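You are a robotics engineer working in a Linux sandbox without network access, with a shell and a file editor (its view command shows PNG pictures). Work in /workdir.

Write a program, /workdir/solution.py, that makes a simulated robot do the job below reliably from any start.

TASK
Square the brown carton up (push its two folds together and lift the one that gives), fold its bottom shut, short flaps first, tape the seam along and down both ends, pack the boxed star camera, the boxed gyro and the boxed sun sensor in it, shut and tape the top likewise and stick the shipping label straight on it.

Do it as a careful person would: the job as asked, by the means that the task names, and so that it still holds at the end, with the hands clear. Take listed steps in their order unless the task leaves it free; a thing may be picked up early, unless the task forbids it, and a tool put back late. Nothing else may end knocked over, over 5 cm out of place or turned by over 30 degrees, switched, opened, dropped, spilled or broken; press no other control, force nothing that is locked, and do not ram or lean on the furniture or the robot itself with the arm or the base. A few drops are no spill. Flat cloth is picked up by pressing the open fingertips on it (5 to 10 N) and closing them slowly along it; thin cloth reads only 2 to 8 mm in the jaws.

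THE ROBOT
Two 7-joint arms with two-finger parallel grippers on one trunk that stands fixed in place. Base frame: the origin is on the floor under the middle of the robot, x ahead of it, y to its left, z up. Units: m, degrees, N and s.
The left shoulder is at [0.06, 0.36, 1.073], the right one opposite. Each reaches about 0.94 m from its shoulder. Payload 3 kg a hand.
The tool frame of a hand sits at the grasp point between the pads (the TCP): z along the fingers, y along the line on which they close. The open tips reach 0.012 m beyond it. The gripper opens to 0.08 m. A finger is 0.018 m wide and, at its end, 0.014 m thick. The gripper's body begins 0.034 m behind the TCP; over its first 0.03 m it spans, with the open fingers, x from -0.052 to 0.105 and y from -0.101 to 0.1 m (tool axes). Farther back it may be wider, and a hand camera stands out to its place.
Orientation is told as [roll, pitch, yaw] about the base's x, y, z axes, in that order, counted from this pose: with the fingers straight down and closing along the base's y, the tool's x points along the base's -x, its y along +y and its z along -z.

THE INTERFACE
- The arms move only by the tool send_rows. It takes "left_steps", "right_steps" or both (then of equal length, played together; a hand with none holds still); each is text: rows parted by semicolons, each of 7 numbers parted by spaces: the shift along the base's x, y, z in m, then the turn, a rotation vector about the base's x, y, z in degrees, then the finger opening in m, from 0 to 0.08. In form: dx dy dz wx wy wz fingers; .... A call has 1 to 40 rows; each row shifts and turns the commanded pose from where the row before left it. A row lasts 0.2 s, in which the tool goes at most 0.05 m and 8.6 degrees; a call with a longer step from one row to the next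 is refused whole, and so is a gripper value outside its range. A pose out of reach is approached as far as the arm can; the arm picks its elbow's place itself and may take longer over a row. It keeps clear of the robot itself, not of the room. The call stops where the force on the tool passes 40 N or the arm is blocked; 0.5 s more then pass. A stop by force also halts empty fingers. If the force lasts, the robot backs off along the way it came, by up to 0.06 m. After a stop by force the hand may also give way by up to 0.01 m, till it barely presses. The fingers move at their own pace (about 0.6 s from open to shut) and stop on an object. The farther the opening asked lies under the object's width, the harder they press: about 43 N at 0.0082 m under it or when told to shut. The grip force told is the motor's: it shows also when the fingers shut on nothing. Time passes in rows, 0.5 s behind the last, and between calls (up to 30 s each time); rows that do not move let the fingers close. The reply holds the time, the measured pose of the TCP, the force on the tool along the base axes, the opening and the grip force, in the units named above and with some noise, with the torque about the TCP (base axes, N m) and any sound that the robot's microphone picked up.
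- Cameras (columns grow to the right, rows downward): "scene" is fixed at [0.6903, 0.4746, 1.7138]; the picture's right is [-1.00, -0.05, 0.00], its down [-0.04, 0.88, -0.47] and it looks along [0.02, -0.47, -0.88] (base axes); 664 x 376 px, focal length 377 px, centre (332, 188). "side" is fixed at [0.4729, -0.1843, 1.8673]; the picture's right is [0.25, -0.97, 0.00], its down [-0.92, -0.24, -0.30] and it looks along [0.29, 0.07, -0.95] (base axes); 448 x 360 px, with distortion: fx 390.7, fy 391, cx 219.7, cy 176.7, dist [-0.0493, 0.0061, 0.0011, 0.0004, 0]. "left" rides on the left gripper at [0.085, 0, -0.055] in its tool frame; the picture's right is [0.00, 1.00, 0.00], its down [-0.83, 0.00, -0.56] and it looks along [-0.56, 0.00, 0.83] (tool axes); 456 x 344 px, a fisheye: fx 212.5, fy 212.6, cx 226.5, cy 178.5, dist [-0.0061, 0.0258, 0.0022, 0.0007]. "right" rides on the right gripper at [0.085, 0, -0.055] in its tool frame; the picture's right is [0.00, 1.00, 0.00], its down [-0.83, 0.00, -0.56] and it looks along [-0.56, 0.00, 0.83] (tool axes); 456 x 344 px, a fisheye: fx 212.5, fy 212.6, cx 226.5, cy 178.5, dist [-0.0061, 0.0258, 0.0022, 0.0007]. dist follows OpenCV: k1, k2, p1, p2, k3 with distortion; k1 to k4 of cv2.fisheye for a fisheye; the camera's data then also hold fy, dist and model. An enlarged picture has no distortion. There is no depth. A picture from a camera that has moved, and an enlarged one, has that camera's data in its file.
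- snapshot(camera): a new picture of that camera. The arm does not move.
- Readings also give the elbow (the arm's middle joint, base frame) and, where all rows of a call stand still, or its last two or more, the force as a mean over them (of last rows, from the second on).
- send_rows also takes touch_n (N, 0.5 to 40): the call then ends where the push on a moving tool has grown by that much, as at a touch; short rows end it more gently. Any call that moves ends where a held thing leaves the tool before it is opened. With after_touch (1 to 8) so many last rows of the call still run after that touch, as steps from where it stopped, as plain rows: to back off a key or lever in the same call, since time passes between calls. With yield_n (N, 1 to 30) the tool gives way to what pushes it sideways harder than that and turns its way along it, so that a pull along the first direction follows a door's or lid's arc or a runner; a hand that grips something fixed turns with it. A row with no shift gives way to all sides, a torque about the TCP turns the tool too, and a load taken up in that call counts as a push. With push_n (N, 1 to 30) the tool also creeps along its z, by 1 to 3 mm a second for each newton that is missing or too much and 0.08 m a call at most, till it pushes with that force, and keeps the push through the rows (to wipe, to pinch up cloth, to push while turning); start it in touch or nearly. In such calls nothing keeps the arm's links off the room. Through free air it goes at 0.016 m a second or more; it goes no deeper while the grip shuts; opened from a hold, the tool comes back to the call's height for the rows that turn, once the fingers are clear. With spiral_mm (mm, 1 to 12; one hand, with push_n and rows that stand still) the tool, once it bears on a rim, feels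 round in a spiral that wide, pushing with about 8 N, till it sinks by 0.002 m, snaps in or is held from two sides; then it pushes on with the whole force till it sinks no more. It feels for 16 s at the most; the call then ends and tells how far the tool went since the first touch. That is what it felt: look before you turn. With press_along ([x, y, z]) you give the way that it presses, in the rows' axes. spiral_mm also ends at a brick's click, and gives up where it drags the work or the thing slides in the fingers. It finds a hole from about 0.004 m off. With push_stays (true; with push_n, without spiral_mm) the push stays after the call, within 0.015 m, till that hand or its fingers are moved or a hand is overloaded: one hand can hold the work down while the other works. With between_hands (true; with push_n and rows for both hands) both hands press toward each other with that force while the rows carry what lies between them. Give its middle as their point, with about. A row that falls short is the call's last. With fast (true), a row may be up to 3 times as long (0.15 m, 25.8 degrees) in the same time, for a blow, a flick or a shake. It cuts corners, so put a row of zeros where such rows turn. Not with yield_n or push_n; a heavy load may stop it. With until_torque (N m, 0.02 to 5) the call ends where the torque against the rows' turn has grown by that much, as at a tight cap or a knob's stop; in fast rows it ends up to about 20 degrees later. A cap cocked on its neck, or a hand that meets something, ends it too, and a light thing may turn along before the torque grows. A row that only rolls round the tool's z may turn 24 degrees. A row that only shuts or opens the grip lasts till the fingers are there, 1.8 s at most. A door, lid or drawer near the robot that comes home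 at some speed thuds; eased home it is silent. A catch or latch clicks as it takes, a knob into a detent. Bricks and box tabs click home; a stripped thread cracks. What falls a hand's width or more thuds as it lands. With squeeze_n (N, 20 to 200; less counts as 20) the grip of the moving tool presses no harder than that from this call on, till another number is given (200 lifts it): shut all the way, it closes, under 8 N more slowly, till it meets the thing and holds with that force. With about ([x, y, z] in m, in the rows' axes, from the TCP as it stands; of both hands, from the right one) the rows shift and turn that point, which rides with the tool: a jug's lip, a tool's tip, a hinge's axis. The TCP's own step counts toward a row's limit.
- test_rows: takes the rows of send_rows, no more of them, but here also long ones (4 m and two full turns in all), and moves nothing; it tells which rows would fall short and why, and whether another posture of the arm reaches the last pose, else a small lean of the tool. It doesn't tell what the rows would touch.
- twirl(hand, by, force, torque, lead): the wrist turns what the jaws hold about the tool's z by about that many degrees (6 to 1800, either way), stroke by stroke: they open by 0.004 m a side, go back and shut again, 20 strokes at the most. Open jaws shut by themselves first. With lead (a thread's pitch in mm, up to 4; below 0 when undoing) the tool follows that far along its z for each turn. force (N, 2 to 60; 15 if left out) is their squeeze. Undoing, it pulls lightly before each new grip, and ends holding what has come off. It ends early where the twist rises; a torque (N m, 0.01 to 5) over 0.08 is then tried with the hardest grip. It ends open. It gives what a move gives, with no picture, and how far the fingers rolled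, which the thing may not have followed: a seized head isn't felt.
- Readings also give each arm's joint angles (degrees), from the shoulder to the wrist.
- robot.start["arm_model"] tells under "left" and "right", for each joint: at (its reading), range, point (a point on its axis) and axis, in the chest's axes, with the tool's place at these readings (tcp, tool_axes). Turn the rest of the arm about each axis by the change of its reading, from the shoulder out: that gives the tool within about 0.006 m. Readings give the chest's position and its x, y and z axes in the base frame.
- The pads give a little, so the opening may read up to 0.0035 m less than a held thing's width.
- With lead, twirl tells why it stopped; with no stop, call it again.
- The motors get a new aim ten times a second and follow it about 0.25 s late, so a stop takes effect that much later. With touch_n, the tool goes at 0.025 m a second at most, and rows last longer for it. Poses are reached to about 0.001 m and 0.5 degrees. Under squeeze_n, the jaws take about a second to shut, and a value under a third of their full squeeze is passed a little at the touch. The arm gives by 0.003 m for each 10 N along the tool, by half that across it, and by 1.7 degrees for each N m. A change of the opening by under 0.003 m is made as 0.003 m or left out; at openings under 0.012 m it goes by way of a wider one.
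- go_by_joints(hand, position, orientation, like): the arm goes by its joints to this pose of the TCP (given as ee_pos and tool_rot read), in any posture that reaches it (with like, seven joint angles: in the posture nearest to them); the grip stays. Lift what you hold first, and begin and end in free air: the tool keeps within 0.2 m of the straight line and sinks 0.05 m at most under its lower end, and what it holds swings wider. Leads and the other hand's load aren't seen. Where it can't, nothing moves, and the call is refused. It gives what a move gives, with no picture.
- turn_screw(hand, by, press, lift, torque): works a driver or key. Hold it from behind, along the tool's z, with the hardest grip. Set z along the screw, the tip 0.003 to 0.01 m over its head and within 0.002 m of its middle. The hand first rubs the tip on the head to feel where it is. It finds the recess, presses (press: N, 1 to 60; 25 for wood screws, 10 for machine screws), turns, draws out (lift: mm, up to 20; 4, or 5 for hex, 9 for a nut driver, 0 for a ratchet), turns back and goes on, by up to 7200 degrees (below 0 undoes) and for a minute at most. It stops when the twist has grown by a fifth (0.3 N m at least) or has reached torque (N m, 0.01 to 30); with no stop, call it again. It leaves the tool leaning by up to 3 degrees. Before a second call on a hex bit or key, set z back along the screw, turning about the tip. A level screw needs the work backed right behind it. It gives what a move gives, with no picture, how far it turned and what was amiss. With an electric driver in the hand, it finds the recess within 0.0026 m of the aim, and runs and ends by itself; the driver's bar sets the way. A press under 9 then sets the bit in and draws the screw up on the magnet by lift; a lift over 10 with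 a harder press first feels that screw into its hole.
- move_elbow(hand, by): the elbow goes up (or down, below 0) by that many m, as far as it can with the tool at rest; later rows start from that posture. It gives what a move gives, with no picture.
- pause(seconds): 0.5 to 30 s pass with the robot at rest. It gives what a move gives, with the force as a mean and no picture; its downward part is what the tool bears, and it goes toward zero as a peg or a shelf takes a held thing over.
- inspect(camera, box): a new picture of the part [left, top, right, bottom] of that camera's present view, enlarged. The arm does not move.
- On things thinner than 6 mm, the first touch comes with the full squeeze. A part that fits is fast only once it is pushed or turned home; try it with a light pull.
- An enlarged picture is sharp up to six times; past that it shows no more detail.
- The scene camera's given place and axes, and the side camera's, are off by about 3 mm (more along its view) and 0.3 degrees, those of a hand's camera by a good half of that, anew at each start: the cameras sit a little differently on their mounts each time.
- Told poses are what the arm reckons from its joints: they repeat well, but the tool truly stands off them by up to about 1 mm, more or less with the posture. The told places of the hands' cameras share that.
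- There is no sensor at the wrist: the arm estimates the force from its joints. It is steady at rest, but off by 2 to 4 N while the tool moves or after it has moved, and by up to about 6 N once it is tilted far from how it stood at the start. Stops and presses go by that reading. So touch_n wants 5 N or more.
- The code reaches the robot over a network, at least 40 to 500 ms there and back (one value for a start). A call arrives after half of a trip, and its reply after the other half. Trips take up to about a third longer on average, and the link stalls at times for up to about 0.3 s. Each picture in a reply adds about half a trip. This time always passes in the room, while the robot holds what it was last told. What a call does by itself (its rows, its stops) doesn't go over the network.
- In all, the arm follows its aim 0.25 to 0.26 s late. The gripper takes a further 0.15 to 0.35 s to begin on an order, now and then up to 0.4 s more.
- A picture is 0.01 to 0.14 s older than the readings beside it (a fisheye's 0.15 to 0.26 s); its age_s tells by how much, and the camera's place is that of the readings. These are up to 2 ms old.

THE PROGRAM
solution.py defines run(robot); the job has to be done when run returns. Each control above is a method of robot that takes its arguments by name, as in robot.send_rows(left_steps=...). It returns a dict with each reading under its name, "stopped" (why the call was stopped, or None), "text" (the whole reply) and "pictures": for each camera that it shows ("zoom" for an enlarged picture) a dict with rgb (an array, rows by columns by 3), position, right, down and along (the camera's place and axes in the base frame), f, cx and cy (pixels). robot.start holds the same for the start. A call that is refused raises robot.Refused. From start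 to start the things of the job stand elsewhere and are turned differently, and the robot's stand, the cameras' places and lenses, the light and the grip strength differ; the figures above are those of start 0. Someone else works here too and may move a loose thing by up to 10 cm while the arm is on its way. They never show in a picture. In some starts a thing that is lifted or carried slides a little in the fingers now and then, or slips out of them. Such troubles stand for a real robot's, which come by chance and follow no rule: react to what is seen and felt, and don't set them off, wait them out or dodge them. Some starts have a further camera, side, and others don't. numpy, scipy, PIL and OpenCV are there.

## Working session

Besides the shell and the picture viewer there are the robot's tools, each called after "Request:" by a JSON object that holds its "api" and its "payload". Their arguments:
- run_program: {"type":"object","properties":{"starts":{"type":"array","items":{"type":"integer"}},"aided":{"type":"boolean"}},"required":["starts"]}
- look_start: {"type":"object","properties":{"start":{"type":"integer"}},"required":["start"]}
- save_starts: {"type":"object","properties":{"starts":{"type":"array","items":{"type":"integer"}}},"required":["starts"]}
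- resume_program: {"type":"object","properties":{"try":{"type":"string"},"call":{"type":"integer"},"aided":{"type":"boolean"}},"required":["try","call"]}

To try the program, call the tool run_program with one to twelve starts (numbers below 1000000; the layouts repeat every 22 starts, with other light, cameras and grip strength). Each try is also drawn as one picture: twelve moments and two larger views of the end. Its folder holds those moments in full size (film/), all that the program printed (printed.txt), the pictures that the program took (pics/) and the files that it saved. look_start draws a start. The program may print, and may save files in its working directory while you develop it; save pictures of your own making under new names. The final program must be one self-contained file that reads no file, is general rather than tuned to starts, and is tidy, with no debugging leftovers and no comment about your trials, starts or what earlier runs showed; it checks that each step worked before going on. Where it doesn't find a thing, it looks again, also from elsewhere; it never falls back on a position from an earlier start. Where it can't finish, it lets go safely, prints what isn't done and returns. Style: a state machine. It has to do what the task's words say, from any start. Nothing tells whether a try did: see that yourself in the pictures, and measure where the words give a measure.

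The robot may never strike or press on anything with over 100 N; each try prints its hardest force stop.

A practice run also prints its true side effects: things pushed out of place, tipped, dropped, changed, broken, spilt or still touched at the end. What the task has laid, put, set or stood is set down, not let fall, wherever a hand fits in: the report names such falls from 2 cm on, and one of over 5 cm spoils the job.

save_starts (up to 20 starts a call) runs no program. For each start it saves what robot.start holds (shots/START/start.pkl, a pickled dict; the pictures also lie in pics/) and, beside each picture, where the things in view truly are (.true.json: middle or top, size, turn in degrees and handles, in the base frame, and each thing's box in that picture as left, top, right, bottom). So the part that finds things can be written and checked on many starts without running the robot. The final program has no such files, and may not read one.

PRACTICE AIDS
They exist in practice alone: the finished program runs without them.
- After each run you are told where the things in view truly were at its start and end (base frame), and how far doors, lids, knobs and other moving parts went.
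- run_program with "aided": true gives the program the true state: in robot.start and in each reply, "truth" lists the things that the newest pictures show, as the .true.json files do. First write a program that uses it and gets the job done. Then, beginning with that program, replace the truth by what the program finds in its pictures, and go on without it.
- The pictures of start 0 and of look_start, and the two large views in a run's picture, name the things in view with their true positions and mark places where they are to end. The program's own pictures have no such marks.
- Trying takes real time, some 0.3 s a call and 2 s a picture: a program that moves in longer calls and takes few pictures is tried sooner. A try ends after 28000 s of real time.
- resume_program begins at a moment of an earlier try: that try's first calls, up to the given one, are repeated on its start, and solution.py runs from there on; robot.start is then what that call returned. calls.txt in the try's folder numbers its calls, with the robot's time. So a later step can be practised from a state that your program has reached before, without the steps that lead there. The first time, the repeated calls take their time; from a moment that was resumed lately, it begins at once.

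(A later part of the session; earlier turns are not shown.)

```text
truly, at the end (base frame, m): brown carton middle [0.632, -0.103, 0.792], turned 164.0 degrees; boxed star camera middle [0.657, -0.009, 0.804], turned 73.0 degrees; brown carton inside top [0.653, -0.029, 0.748], turned 164.0 degrees; boxed gyro middle [0.664, 0.007, 0.763], turned -106.0 degrees; boxed sun sensor middle [0.644, -0.057, 0.761], turned -17.0 degrees; shipping label middle [0.631, -0.054, 0.845], turned -106.0 degrees; red tape gun middle [0.755, -0.342, 0.769], turned -10.0 degrees; label feeder middle [0.781, 0.291, 0.777], turned -82.0 degrees; brown carton front top flap middle [0.643, -0.066, 0.843], turned to 90.3 degrees (shut 90.0, open 0.0)
truly, parts that move: brown carton back bottom flap turns from 90 (shut) to 0 (open) degrees: 0 at the start, 0 to 90.4 on the way, 90 at the end; brown carton left bottom flap turns from 90 (shut) to 0 (open) degrees: 0 at the start, 0 to 155.6 on the way, 89.7 at the end; brown carton back wall turns from 90 (shut) to 0 (open) degrees: 178 at the start, 45.9 to 178 on the way, 92.6 at the end; brown carton left wall turns from 90 (shut) to 0 (open) degrees: 2 at the start, 2 to 134.1 on the way, 87.4 at the end; brown carton front bottom flap turns from 90 (shut) to 0 (open) degrees: 0 at the start, -2.3 to 90.3 on the way, 90 at the end; brown carton back top flap turns from 90 (shut) to 0 (open) degrees: 0 at the start, -63.4 to 90.4 on the way, 90.2 at the end; brown carton left top flap turns from 90 (shut) to 0 (open) degrees: 0 at the start, 0 to 157.4 on the way, 92 at the end; brown carton front top flap turns from 90 (shut) to 0 (open) degrees: 0 at the start, -63.8 to 90.4 on the way, 90.3 at the end
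last state finish t=830
tape: stopped in row 14 (right hand): the held thing left the tool; the commanded pose is now the measured one
LABEL [ 0.6484 -0.0285 73.5     6.125  90.     90.     90.     90.     -0.0344  0.0106  0.1875] truth:

start 456: the program ran to its end; ended at 895 s after 492 calls; force stops 0; side effects: none; picture: runs/078_start456/film.png
truly, at the start (base frame, m): brown carton middle [0.724, 0.106, 0.742], turned -98.0 degrees; boxed star camera middle [0.805, -0.44, 0.761], turned -133.0 degrees; brown carton inside top [0.68, 0.112, 0.818], turned -98.0 degrees; boxed gyro middle [0.72, 0.297, 0.76], turned 59.0 degrees; boxed sun sensor middle [0.602, 0.352, 0.756], turned -92.0 degrees; shipping label middle [0.846, 0.437, 0.815], turned -87.0 degrees; brown carton left bottom flap middle [0.645, 0.152, 0.748], turned to 0.0 degrees (shut 90.0, open 0.0); brown carton front bottom flap middle [0.636, 0.118, 0.742], turned to 0.0 degrees (shut 90.0, open 0.0); brown carton back bottom flap middle [0.615, -0.03, 0.751], turned to 0.0 degrees (shut 90.0, open 0.0); brown carton right bottom flap middle [0.614, -0.066, 0.744], turned to -0.0 degrees (shut 90.0, open 0.0); brown carton left wall middle [0.729, 0.14, 0.748], turned to 2.0 degrees (shut 90.0, open 0.0); brown carton back wall middle [0.703, -0.043, 0.751], turned to 178.0 degrees (shut 90.0, open 0.0)
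truly, at the end (base frame, m): brown carton middle [0.631, -0.093, 0.792], turned 162.0 degrees; boxed star camera middle [0.657, 0.0, 0.804], turned -109.0 degrees; brown carton inside top [0.655, -0.02, 0.748], turned 162.0 degrees; boxed gyro middle [0.662, 0.017, 0.763], turned -108.0 degrees; boxed sun sensor middle [0.641, -0.048, 0.761], turned -19.0 degrees; shipping label middle [0.633, -0.041, 0.845], turned -109.0 degrees; red tape gun middle [0.755, -0.241, 0.769], turned 10.0 degrees
truly, parts that move: brown carton left bottom flap turns from 90 (shut) to 0 (open) degrees: 0 at the start, 0 to 158.7 on the way, 89.7 at the end; brown carton front bottom flap turns from 90 (shut) to 0 (open) degrees: 0 at the start, -1 to 90.4 on the way, 90 at the end; brown carton back bottom flap turns from 90 (shut) to 0 (open) degrees: 0 at the start, 0 to 90.3 on the way, 90 at the end; brown carton right bottom flap turns from 90 (shut) to 0 (open) degrees: -0 at the start, -0 to 155 on the way, 89.8 at the end; brown carton left wall turns from 90 (shut) to 0 (open) degrees: 2 at the start, 2 to 134.1 on the way, 87.4 at the end; brown carton back wall turns from 90 (shut) to 0 (open) degrees: 178 at the start, 45.9 to 178 on the way, 92.6 at the end; brown carton back top flap turns from 90 (shut) to 0 (open) degrees: 0 at the start, -63.1 to 90.4 on the way, 90.2 at the end; brown carton left top flap turns from 90 (shut) to 0 (open) degrees: 0 at the start, 0 to 156.8 on the way, 91.3 at the end
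last state finish t=895
tape: the tape gun has slid in the fingers
pack: stopped in row 6 (right hand): the held thing left the tool; the commanded pose is now the measured one
pack: stopped in row 2 (right hand): the held thing left the tool; the commanded pose is now the measured one
LABEL [ 0.6494 -0.0171 71.5     6.2812 90.     90.     90.     90.     -0.0292  0.01    0.    ] truth:
```

```bash
cd /workdir; n=$(grep -n "^STATE tape" runs/078_start453/log.txt | head -1 | cut -d: -f1); tail -n +$n runs/078_start453/log.txt | grep -v "^ truth" | sed 's/ truth: $//' | cut -c1-190 | head -190
```

```text
STATE tape call 81 t=195 wall=233
 [82 200s] travel:1471 send | R [ 0.7822 -0.3494 0.9276] F[ 2 0 -1] g0.05/0 q[ 0 39 1 82 -1 59 1]
 [83 200s] reach_for_gun:1604 snap right
    find tape gun: [ 0.8014 -0.3332  0.375   0.    ] fits [(0.98, 0.87)]
 [84 203s] tape:1950 go_b | R [ 0.7824 -0.3498 0.9276] F[ 1 0 -2] g0.05/0 q[-24 45 34 81 -26 63 14]
 [85 206s] travel:1471 send | L [0.5746 0.0079 1.05 ] F[ 0 -1 1] g0.08/0 q[ 21 4 13 127 -22 21 32]
 [86 207s] tape:1953 send | L [0.5748 0.0075 0.9749] F[-2 -1 1] g0.08/0 q[ 24 12 8 128 -36 12 44]
 [87 212s] tape:1954 send | L [0.575 0.0075 0.9334] F[-3 0 10] g0.0512/0 q[ 30 17 1 128 -42 8 51]
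 [88 212s] take_gun:1609 snap right
    find tape gun: [ 0.8011 -0.3332  0.4688  0.    ] fits [(0.98, 0.88)]
 [89 215s] take:1560 send | R [ 0.7646 -0.3498 0.8137] F[ 1 1 -1] g0.05/0 q[-22 51 29 87 -30 50 16]
 [90 218s] take:1561 send | R [ 0.7642 -0.3495 0.7698] F[ 1 0 -2] g0.05/0 q[-22 56 28 85 -32 47 17]
 [91 220s] take:1563 send | R [ 0.7638 -0.3496 0.7688] F[ 1 0 -2] g0.0218/41 q[-22 56 28 85 -32 47 18]
 [92 220s] take:1564 snap right
 [93 224s] raise_gun:1920 send | R [ 0.7632 -0.3752 0.8535] F[ 3 -1 -6] g0.0221/40 q[-31 71 42 53 -4 89 3]
 [94 227s] travel:1471 send | R [ 0.7625 -0.3531 0.9399] F[ 2 -2 -2] g0.0/29 q[-33 67 45 53 8 95 20]
 TEXT stopped in row 5 (right hand): the held thing left the tool; the commanded pose is now the measured one
 [95 230s] tape:1958 send | L [0.5746 0.008 0.9712] F[ 0 -1 -1] g0.0778/0 q[ 27 12 5 128 -35 12 44]
tape: stopped in row 5 (right hand): the held thing left the tool; the commanded pose is now the measured one
STATE recover call 95 t=230 wall=279
 [96 232s] free_hands:2169 paus
 [97 234s] free_hands:2171 send | R [ 0.7626 -0.353 0.9398] F[ 2 -2 -2] g0.0/29 q[-33 67 45 53 8 95 20]
 [98 236s] free_hands:2174 send | L [0.5745 0.008 0.971 ] F[ 0 -1 0] g0.0778/0 q[ 27 12 5 128 -35 12 44]
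 [99 238s] free_hands:2174 send | R [ 0.7626 -0.353 0.9398] F[ 1 -2 -2] g0.015/0 q[-33 67 45 53 8 95 20]
 [100 240s] free_hands:2174 send | L [0.5652 0.0115 1.0133] F[-1 0 1] g0.0778/0 q[ 25 6 8 130 -27 16 37] | R [ 0.7688 -0.3674 0.9764] F[ 2 0 -2] g0.015/0 q[-31 68 45 43 8 102 22]
 [101 242s] free_hands:2174 send | L [0.5654 0.0109 1.067 ] F[-1 -2 0] g0.0778/0 q[ 25 1 10 128 -19 23 30] | R [ 0.7525 -0.3679 1.069 ] F[ 2 -3 -2] g0.015/0 q[-34 60 46 47 12 106 26]
 [102 247s] look_from:1475 send | L [0.5654 0.1932 1.1356] F[ 0 -1 0] g0.0778/0 q[ 20 -8 -4 120 8 63 -55] | R [ 0.5653 -0.2338 1.1389] F[ 2 -2 -1] g0.08/0 q[-59 -24 62 120 31 71 -77]
 [103 250s] look_from:1477 go_b | R [ 0.5656 -0.2333 1.1389] F[2 1 0] g0.08/0 q[ 6 -10 5 121 10 64 -61]
 [104 250s] look_from:1478 snap left
 [105 250s] look_from:1478 snap right
    find bottom: [ 0.6509 -0.0167 68.8125  0.3438 90.     90.     55.     58.    ] fits [(0.98, 0.93)]
 [106 254s] look_from:1475 send | L [0.6697 0.2692 1.0997] F[1 1 0] g0.0778/0 q[ 15 11 -7 100 2 69 8] | R [ 0.6701 -0.22 1.1004] F[ 0 -1 -1] g0.08/0 q[ 7 13 6 98 -2 70 14]
 [107 254s] look_from:1478 snap left
 [108 254s] look_from:1478 snap right
    find_fallen tape gun: [ 0.5994 -0.2113  6.4008  1.    ] fits [(0.85, 0.58, [0.599, -0.211, 6.401, 1.0]), (0.3, 0.26, [0.6, -0.214, -19.349, 0.0]), (0.24, 0.16, [0.546, -0.218, -16.037, 3
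    find gyro: [  0.6549   0.4701 136.875    0.       0.74     0.       0.    ] fits [(0.9, 0.84), (0.9, 0.84)]
    find sun sensor: [ 0.6925  0.3645 32.5781  0.      0.74    0.      0.    ] fits [(0.91, 0.9)]
    find star camera: [  0.6431  -0.4772 151.6406   0.       0.74     0.       0.    ] fits [(0.97, 0.9)]
STATE set_right call 108 t=254 wall=307
 [109 260s] travel:1471 send | L [0.5499 0.4206 1.0999] F[ 0 -2 1] g0.0778/0 q[ 7 -11 -14 126 -3 65 -5]
 [110 263s] look_from:1475 send | R [ 0.5266 -0.3322 0.9785] F[ 2 0 -2] g0.08/0 q[ 2 -8 0 144 12 40 -66]
 [111 263s] look_from:1478 snap right
 [112 268s] look_from:1475 send | R [ 0.5624 -0.1877 0.9795] F[ 1 -1 -2] g0.08/0 q[ 7 8 10 122 9 59 42]
 [113 268s] look_from:1478 snap right
    find_fallen tape gun: [ 0.605  -0.2115  6.3527  1.    ] fits [(0.69, 0.62, [0.605, -0.212, 6.353, 1.0]), (0.39, 0.45, [0.603, -0.217, -12.522, 0.0]), (0.36, 0.36, [0.596, -0.218, -7.46, 
 [114 271s] travel:1471 send | L [0.5503 0.4203 1.0998] F[ 0 -1 1] g0.0778/0 q[ 7 -11 -14 126 -3 65 -5]
 [115 274s] travel:1471 send | R [ 0.4713 -0.2095 0.8233] F[ 2 0 -2] g0.05/0 q[ 9 12 10 149 -6 19 18]
 [116 275s] flip_gun:2353 send | R [ 0.4721 -0.21 0.8031] F[1 0 0] g0.05/0 q[ 10 16 9 148 -8 16 20]
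 [117 278s] flip_gun:2354 send | R [ 0.4718 -0.2098 0.7633] F[ 1 -1 -1] g0.05/0 q[ 12 23 6 146 -11 11 22]
 [118 282s] flip_gun:2355 send | R [ 0.4723 -0.2101 0.7632] F[ 0 0 -1] g0.022/19 q[ 12 23 5 146 -11 10 22]
 [119 287s] flip_gun:2358 send | R [ 0.4721 -0.2096 1.0928] F[ 1 1 -5] g0.0218/23 q[ 8 -20 11 136 4 64 10]
 [120 288s] flip_gun:2359 send | R [ 0.4723 -0.2105 1.0927] F[ 1 1 -5] g0.0218/41 q[ 8 -20 11 136 4 63 10]
 [121 298s] flip_gun:2360 send | R [ 0.797 -0.3933 0.9076] F[2 0 1] g0.0218/41 q[-13 46 8 75 16 62 75]
 [122 300s] flip_gun:2360 send | R [ 0.7976 -0.452 0.7698] F[ 0 -1 -2] g0.0218/41 q[-5 58 -3 74 4 48 81]
 [123 303s] flip_gun:2361 send | R [ 0.7965 -0.452 0.7683] F[ 1 -1 -3] g0.0499/0 q[-5 58 -3 73 3 48 81]
 [124 305s] flip_gun:2362 send | R [ 0.7968 -0.452 0.8475] F[ 2 -1 0] g0.0499/0 q[-4 50 -4 76 3 54 81]
STATE set_right call 124 t=305 wall=360
 [125 306s] travel:1471 send | L [0.5503 0.4203 1.0998] F[ 0 -1 0] g0.0778/0 q[ 7 -11 -14 126 -3 65 -5]
 [126 311s] look_from:1475 send | R [ 0.7086 -0.441 0.9776] F[ 1 0 -2] g0.0799/0 q[-36 25 30 104 -5 50 -65]
 [127 311s] look_from:1478 snap right
 [128 316s] look_from:1475 send | R [ 0.7412 -0.2968 0.9789] F[ 2 -1 -2] g0.0799/0 q[-9 36 16 80 -3 74 38]
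 [129 316s] look_from:1478 snap right
    find_fallen tape gun: [ 0.7842 -0.3174 92.5472  0.    ] fits [(0.92, 0.8, [0.784, -0.317, 92.547, 0.0]), (0.44, 0.65, [0.783, -0.319, 112.516, 1.0]), (0.45, 0.55, [0.785, -0.321, 105.422
STATE set_right call 129 t=316 wall=374
STATE tape call 129 t=316 wall=374
 [130 322s] travel:1471 send | R [ 0.8228 -0.3547 0.9296] F[ 0 -1 -1] g0.0499/0 q[-18 53 31 65 -27 69 -81]
 [131 322s] reach_for_gun:1604 snap right
    find tape gun: [ 0.7845 -0.3165 92.1722  0.    ] fits [(0.94, 0.8)]
 [132 326s] travel:1471 send | L [0.5746 0.0129 1.0509] F[-1 1 1] g0.0778/0 q[ 23 4 10 128 -20 20 30]
 [133 327s] tape:1953 send | L [0.5764 0.0125 0.9741] F[0 0 0] g0.0778/0 q[ 26 12 6 129 -34 11 42]
 [134 332s] tape:1954 send | L [0.5763 0.0121 0.934 ] F[ 1 -1 10] g0.0509/0 q[ 30 17 0 128 -42 6 49]
 [135 332s] take_gun:1609 snap right
    find tape gun: [ 0.7845 -0.317  92.1722  0.    ] fits [(0.93, 0.74)]
 [136 335s] take:1560 send | R [ 0.8016 -0.3528 0.8136] F[ 2 1 -1] g0.0499/0 q[-19 58 28 74 -29 55 -78]
 [137 338s] take:1561 send | R [ 0.8018 -0.3525 0.7697] F[ 1 0 -2] g0.0499/0 q[-18 62 27 72 -30 52 -78]
 [138 340s] take:1563 send | R [ 0.8014 -0.3527 0.7695] F[ 2 -1 -2] g0.0218/41 q[-18 62 26 72 -30 52 -78]
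 [139 340s] take:1564 snap right
 [140 344s] raise_gun:1920 send | R [ 0.6991 -0.3274 0.8536] F[ 0 -2 -5] g0.0218/41 q[ -1 64 18 51 -28 109 -70]
 [141 352s] travel:1471 send | R [ 0.7969 -0.2451 1.0798] F[ 2 -1 -7] g0.0218/41 q[-18 34 17 93 93 71 64]
 [142 354s] raise_gun:1922 go_b | R [ 0.7885 -0.2277 1.0788] F[ 2 -1 -7] g0.0218/41 q[-37 40 44 94 77 58 71]
 [143 356s] raise_gun:1922 go_b | R [ 0.7973 -0.2448 1.0806] F[ 3 0 -9] g0.0218/41 q[-50 52 63 94 63 48 69]
 [144 356s] gun_slip:1626 snap right
    slip tape gun [0. 0. 0.]
 [145 360s] tape:1960 send | L [0.5764 0.0122 0.9335] F[ 0 -1 10] g0.0514/0 q[ 30 17 0 128 -42 6 49] | R [ 0.8425 -0.0912 1.0395] F[ 2 0 -6] g0.0218/41 q[-27 63 60 78 64 36 67]
 [146 361s] tape:1961 send | L [0.5764 0.0122 0.9335] F[ 0 -1 9] g0.0514/0 q[ 30 17 0 128 -42 6 49] | R [ 0.8261 -0.0844 1.0402] F[ 3 -1 -8] g0.0218/42 q[-29 62 62 83 66 35 64]
 [147 363s] tape:1961 send | L [0.5764 0.0121 0.9335] F[ 0 -1 9] g0.0514/0 q[ 30 17 0 128 -42 6 49] | R [ 0.823 -0.0833 1.0396] F[ 2 -1 -7] g0.0218/41 q[-30 62 62 83 67 35 63]
 [148 365s] tape:1961 send | L [0.5764 0.0121 0.9335] F[ 0 -1 10] g0.0514/0 q[ 30 17 0 128 -42 6 49] | R [ 0.8188 -0.0816 1.0395] F[ 3 -1 -6] g0.0218/40 q[-30 61 62 84 68 34 62]
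 [149 367s] tape:1961 send | L [0.5762 0.0121 0.9335] F[-1 -1 10] g0.0514/0 q[ 30 17 0 128 -42 6 49] | R [ 0.8157 -0.0808 1.0401] F[ 6 -3 -6] g0.0218/41 q[-31 62 64 85 67 33 61]
 [150 368s] tape:1963 send | L [0.576 0.0121 0.9335] F[-1 0 10] g0.0514/0 q[ 30 17 0 128 -42 6 49] | R [ 0.8146 -0.081 1.0569] F[ 7 -1 -7] g0.0218/41 q[-31 60 64 86 68 33 62]
 [151 370s] tape:1965 send | L [0.5761 0.012 0.9335] F[-1 0 11] g0.0514/0 q[ 30 17 0 128 -42 6 49] | R [ 0.8158 -0.0816 1.0573] F[ 5 -2 -7] g0.0218/41 q[-31 60 64 86 67 34 63]
 [152 372s] tape:1963 send | L [0.5759 0.0121 0.9335] F[-2 -1 10] g0.0514/0 q[ 30 17 0 128 -42 6 49] | R [ 0.8145 -0.0808 1.0735] F[ 6 -3 -8] g0.0218/41 q[-31 58 64 86 67 33 64]
 [153 374s] tape:1965 send | L [0.576 0.012 0.9335] F[-2 0 10] g0.0514/0 q[ 30 17 0 128 -42 6 49] | R [ 0.816 -0.081 1.0734] F[ 4 -2 -7] g0.0218/40 q[-31 58 64 86 68 34 65]
 [154 377s] tape:1966 send | L [0.5761 0.012 0.9335] F[-1 -1 10] g0.0514/0 q[ 30 17 0 128 -42 6 49] | R [ 0.8254 -0.0846 1.1042] F[ 2 -1 -7] g0.0218/41 q[-30 56 63 83 67 35 69]
 [155 379s] tape:1967 send | L [0.5761 0.012 0.9335] F[-2 0 10] g0.0515/0 q[ 30 17 0 128 -42 6 49] | R [ 0.8097 -0.0775 1.0931] F[ 3 -1 -6] g0.0218/41 q[-32 56 65 87 69 33 65]
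 [156 383s] tape:1968 send | L [0.5747 0.0121 0.9333] F[-11 3 16] g0.0515/0 q[ 30 17 0 128 -42 7 49] | R [ 0.6966 -0.0345 1.1027] F[ 1 -3 5] g0.0223/41 q[-44 54 81 108 86 22 39]
 TEXT heard: rip, snap, rip
 [157 387s] tape:1969 send | L [0.6445 0.0538 0.9457] F[ 1 -1 0] g0.0796/0 q[-27 44 55 102 7 51 -96]
 [158 389s] tape:1972 send | L [0.6444 0.0531 0.9333] F[-6 0 17] g0.0796/0 q[-26 45 54 102 6 50 -97] | R [ 0.6957 -0.0332 1.1016] F[ 1 -1 0] g0.0224/41 q[-44 54 81 108 87 22 40]
 [159 395s] tape:1973 send | L [0.6445 0.0531 0.9333] F[-5 0 17] g0.0796/0 q[-26 45 54 102 6 50 -97] | R [0.4066 0.0786 1.0157] F[ 2 0 -2] g0.0222/41 q[-41 21 85 146 149 52 -74]
 TEXT heard: rip, rip, rip, rip
 [160 399s] tape:1974 send | L [0.6463 0.0535 0.9334] F[ 4 -4 14] g0.0796/0 q[-26 46 54 102 6 50 -97] | R [0.3587 0.0963 0.9561] F[-5 1 -6] g0.0218/41 q[-20 25 67 149 154 62 -96]
 [161 401s] tape:1975 send | L [0.6478 0.054 0.9337] F[ 1 -2 0] g0.0797/0 q[-26 46 54 102 6 50 -97] | R [0.3624 0.0955 0.9561] F[ 2 -1 -6] g0.0218/40 q[-20 25 67 148 154 61 -96]
 TEXT stopped in row 1 (left hand): the force on the tool changed by as much as was asked; the commanded pose now lies on the row's line, as far along as the tool got
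 [162 403s] tape:1978 send | L [0.6487 0.0538 0.9333] F[12 -3 12] g0.0787/0 q[-26 46 54 101 6 50 -97] | R [0.3699 0.0915 0.9564] F[-12 3 -5] g0.0218/41 q[-21 25 66 148 152 61 -95]
 [163 405s] tape:1979 send | L [0.6484 0.0537 0.9333] F[11 -2 12] g0.0787/0 q[-26 46 54 101 6 50 -97] | R [0.3702 0.0916 0.9157] F[-11 1 -5] g0.0218/41 q[ -14 33 57 146 149 64 -101]
 [164 408s] tape:1980 send | L [0.6479 0.0539 0.9333] F[ 7 1 14] g0.0787/0 q[-26 46 54 101 6 50 -97] | R [0.4424 0.0638 1.0176] F[-1 -1 -6] g0.0222/41 q[-43 29 82 142 143 47 -50]
 TEXT heard: snap
 [165 410s] tape:1982 send | L [0.6478 0.0542 0.9333] F[ 8 0 13] g0.0788/0 q[-26 46 54 101 6 50 -97] | R [0.4647 0.055 1.033 ] F[-4 0 -9] g0.0222/41 q[-46 33 85 139 139 42 -39]
 [166 412s] tape:1982 send | L [0.6478 0.0542 0.9333] F[ 8 -1 13] g0.0788/0 q[-26 46 54 101 6 50 -97] | R [0.4748 0.0517 1.0376] F[-4 1 -6] g0.0222/42 q[-47 35 85 138 138 40 -34]
 [167 413s] tape:1982 send | L [0.6478 0.054 0.9333] F[10 -1 12] g0.0788/0 q[-26 46 54 101 6 50 -97] | R [0.4845 0.0472 1.0419] F[-7 0 -5] g0.0222/41 q[-48 37 86 136 136 37 -31]
 [168 415s] tape:1982 send | L [0.6479 0.0542 0.9333] F[ 9 -1 12] g0.0788/0 q[-26 46 54 101 6 50 -97] | R [0.4949 0.0438 1.0463] F[-10 0 -1] g0.0223/40 q[-48 40 86 135 133 35 -25]
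 [169 417s] tape:1985 send | L [0.6474 0.0541 0.9333] F[ 7 0 13] g0.0788/0 q[-26 45 54 102 6 50 -97] | R [0.4304 0.0682 1.0394] F[ 1 -1 -7] g0.0222/41 q[-48 30 90 142 146 44 -42]
 [170 420s] tape:1986 send | L [0.6981 0.193 1.0257] F[-1 -2 -1] g0.0796/0 q[ -37 41 55 90 7 70 -102] | R [ 0.4544 -0.1232 1.0426] F[ 2 0 -6] g0.0221/41 q[-89 53 103 156 108 29 -37]
STATE put_gun_back call 170 t=420 wall=544
 [171 424s] travel:1471 send | R [ 0.7612 -0.349 0.815 ] F[ 1 -1 -6] g0.0218/42 q[-15 48 20 89 -20 47 12]
 [172 424s] gun_slip:1626 snap right
    slip tape gun [ 0.     -0.0059  6.    ]
 [173 427s] set_down:1585 send | R [ 0.7641 -0.3496 0.8033] F[ 2 0 -5] g0.0218/41 q[-16 47 19 94 -22 37 14]
 [174 429s] set_down:1586 send | R [ 0.7645 -0.3499 0.7692] F[ 1 0 -3] g0.0218/41 q[-14 51 17 93 -23 32 14]
 TEXT stopped in row 1 (right hand): the force on the tool changed by as much as was asked; the commanded pose now lies on the row's line, as far along as the tool got
 [175 432s] set_down:1589 send | R [ 0.7635 -0.3497 0.7693] F[ 1 0 -2] g0.0499/0 q[-15 51 17 92 -22 34 14]
 [176 433s] put_on_table:1598 send | R [ 0.764 -0.35 0.8579] F[ 2 1 -2] g0.0499/0 q[-17 41 20 95 -19 41 12]
STATE check_tape call 176 t=433 wall=563
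 [177 438s] look_from:1475 send | L [0.4794 0.1211 1.0676] F[ 0 1 -1] g0.0796/0 q[-38 -45 62 144 64 50 -53] | R [ 0.7545 -0.1731 1.0326] F[ 2 -2 -1] g0.0799/0 q[ -22 56 57 60 -18 88 -100]
 [178 441s] look_from:1477 go_b | L [0.479 0.121 1.0671] F[ 1 -1 1] g0.0796/0 q[ 17 -21 13 149 17 27 -22]
 [179 441s] look_from:1478 snap left
 [180 441s] look_from:1478 snap right
 [181 445s] look_from:1475 send | L [0.5653 0.1977 1.1398] F[ 1 -1 0] g0.0796/0 q[ 15 -8 1 120 9 64 -56] | R [ 0.5662 -0.2293 1.1403] F[ 1 0 -1] g0.0799/0 q[-61 -25 64 119 33 72 -77]
 [182 448s] look_from:1477 go_b | R [ 0.5659 -0.2287 1.1401] F[ 0 -1 -2] g0.0799/0 q[ 7 -10 5 121 10 64 -61]
 [183 448s] look_from:1478 snap left
 [184 448s] look_from:1478 snap right
    find bottom: [ 0.6648  0.0143 85.25   -0.2812 90.     90.     90.     90.    ] fits [(0.98, 0.94)]
    shares [0.   0.95 0.  ]
STATE tape call 184 t=448 wall=583
 [185 454s] travel:1471 send | R [ 0.7834 -0.3498 0.9281] F[ 1 0 -2] g0.0499/0 q[ 4 40 -5 82 3 59 -1]
 [186 454s] reach_for_gun:1604 snap right
    find tape gun: [ 0.7998 -0.3333  0.375   0.    ] fits [(0.98, 0.86)]
 [187 457s] tape:1950 go_b | R [ 0.7837 -0.3496 0.9283] F[ 1 -2 -3] g0.0499/0 q[-24 45 34 80 -26 63 14]
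 [188 460s] travel:1471 send | L [0.5836 0.0208 1.0505] F[-1 0 0] g0.0796/0 q[ 19 5 15 124 -33 29 55]
 [189 461s] tape:1953 send | L [0.5838 0.0207 0.9739] F[-1 -1 1] g0.0796/0 q[ 21 13 12 125 -48 22 69]
 [190 466s] tape:1954 send | L [0.5842 0.0209 0.9334] F[-2 0 9] g0.0516/0 q[ 23 18 8 124 -56 18 77]
 [191 466s] take_gun:1609 snap right
    find tape gun: [ 0.7998 -0.3336  0.375   0.    ] fits [(0.98, 0.86)]
 [192 469s] take:1560 send | R [ 0.7626 -0.3499 0.814 ] F[ 1 -2 -1] g0.0499/0 q[-22 51 29 88 -30 49 17]
 [193 472s] take:1561 send | R [ 0.7625 -0.3497 0.7696] F[ 1 0 -1] g0.0499/0 q[-22 56 28 86 -32 46 18]
 [194 474s] take:1563 send | R [ 0.7624 -0.3498 0.7691] F[ 1 -2 0] g0.0218/41 q[-22 56 28 86 -32 46 18]
 [195 474s] take:1564 snap right
 [196 478s] raise_gun:1920 send | R [ 0.7621 -0.3758 0.8526] F[ 2 -2 -6] g0.0224/40 q[-32 70 42 54 -4 88 3]
 [197 484s] travel:1471 send | R [ 0.8705 -0.1633 1.0798] F[ 2 -1 -7] g0.0222/41 q[-21 72 54 47 42 70 90]
 [198 484s] gun_slip:1626 snap right
    slip tape gun [ 0.    -0.001 33.25 ]
 [199 488s] tape:1958 send | L [0.5843 0.0208 0.9732] F[ 0 0 -1] g0.0779/0 q[ 21 13 11 125 -48 22 68]
tape: the tape gun has slid in the fingers
STATE recover call 199 t=488 wall=634
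 [200 490s] free_hands:2169 paus
 [201 492s] free_hands:2174 send | L [0.5843 0.0206 0.9733] F[ 0 0 -1] g0.0779/0 q[ 21 13 11 125 -48 22 68]
 [202 494s] free_hands:2174 send | L [0.5747 0.0217 1.0156] F[ 0 1 -2] g0.0779/0 q[ 20 7 14 126 -40 25 62] | R [ 0.8713 -0.1635 1.1043] F[ 2 -2 -7] g0.0222/41 q[-20 71 54 46 42 70 92]
 [203 496s] free_hands:2174 send | L [0.5747 0.022 1.0695] F[ 1 -1 0] g0.0779/0 q[ 20 2 15 124 -31 30 54] | R [ 0.8712 -0.1634 1.1043] F[ 2 -2 -8] g0.0222/41 q[-20 71 54 46 42 70 92]
 [204 499s] travel:1471 send | L [0.5497 0.4197 1.0993] F[0 0 1] g0.0779/0 q[ 4 -11 -11 126 -2 64 -5]
 [205 505s] travel:1471 send | R [ 0.7627 -0.3503 0.8138] F[ 0 0 -5] g0.0218/41 q[-23 51 29 87 -30 50 17]
 [206 505s] gun_slip:1626 snap right
    slip tape gun [ 0.     -0.0101 27.    ]
 [207 508s] set_down:1585 send | R [ 0.7682 -0.3505 0.8004] F[ 2 -1 -3] g0.0214/41 q[-16 46 14 103 -50 8 38]
 [208 510s] set_down:1586 send | R [ 0.7671 -0.3505 0.785 ] F[ 0 1 -3] g0.0218/42 q[-15 48 12 102 -50 6 39]
 TEXT stopped in row 1 (right hand): the force on the tool changed by as much as was asked; the commanded pose now lies on the row's line, as far along as the tool got
 [209 512s] set_down:1589 send | R [ 0.768 -0.3501 0.7852] F[2 1 1] g0.0498/0 q[-15 48 12 102 -50 6 39]
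 [210 514s] put_on_table:1598 send | R [ 0.7676 -0.3504 0.8745] F[ 2 1 -2] g0.0498/0 q[-22 38 21 107 -44 13 32]
 [211 517s] look_from:1475 send | L [0.5791 0.2282 1.1389] F[1 0 0] g0.0779/0 q[ 18 -7 -6 118 8 64 -59] | R [ 0.58 -0.1995 1.1397] F[ 1 0 -2] g0.0798/0 q[-88 22 111 117 -14 64 -40]
 [212 520s] look_from:1477 go_b | R [ 0.5784 -0.1918 1.1385] F[ 2 -1 -3] g0.0798/0 q[-42 1 59 107 4 78 -52]
 [213 523s] look_from:1477 go_b | R [ 0.5802 -0.1996 1.1398] F[ 0 -1 -2] g0.0798/0 q[ 6 -6 9 117 10 64 -58]
 [214 523s] look_from:1478 snap left
 [215 523s] look_from:1478 snap right
    find bottom: [ 0.6643  0.0135 85.75   -0.0938 90.     90.     90.     90.    ] fits [(0.98, 0.95)]
 [216 528s] look_from:1475 send | L [0.6702 0.2703 1.0997] F[1 1 0] g0.0779/0 q[ 16 11 -8 100 1 69 8] | R [ 0.6706 -0.2201 1.1001] F[ 2 -1 -2] g0.0798/0 q[ 6 13 7 98 -2 70 14]
 [217 528s] look_from:1478 snap left
 [218 528s] look_from:1478 snap right
    find tape gun: [ 0.808  -0.3303  3.      0.    ] fits [(0.42, 0.45), (0.86, 0.8)]
    find gyro: [  0.655    0.4699 138.2812   0.       0.74     0.       0.    ] fits [(0.89, 0.84), (0.89, 0.84)]
    find sun sensor: [ 0.693   0.3653 33.75    0.      0.74    0.      0.    ] fits [(0.87, 0.9)]
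    find star camera: [  0.6428  -0.4779 151.4062   0.       0.74     0.       0.    ] fits [(0.97, 0.9)]
STATE set_right call 218 t=528 wall=685
STATE tape call 218 t=528 wall=685
 [219 533s] travel:1471 send | R [ 0.7914 -0.3486 0.9288] F[ 1 -1 0] g0.0498/0 q[-1 41 3 79 -2 60 -1]
 [220 533s] reach_for_gun:1604 snap right
    find tape gun: [ 0.8096 -0.3328  1.5     0.    ] fits [(0.97, 0.87)]
 [221 536s] tape:1950 go_b | R [ 0.7919 -0.3486 0.9292] F[ 1 0 -2] g0.0498/0 q[-22 46 32 78 -26 64 11]
 [222 539s] travel:1471 send | L [0.5836 0.019 1.0514] F[-2 0 0] g0.0779/0 q[ 32 5 2 124 -32 28 55]
 [223 540s] tape:1953 send | L [0.5832 0.0189 0.9741] F[-1 0 -1] g0.0779/0 q[ 33 12 0 125 -43 20 66]
 [224 545s] tape:1954 send | L [0.5833 0.0191 0.9335] F[-2 -1 10] g0.0488/0 q[ 34 17 -3 125 -50 16 73]
 [225 545s] take_gun:1609 snap right
```

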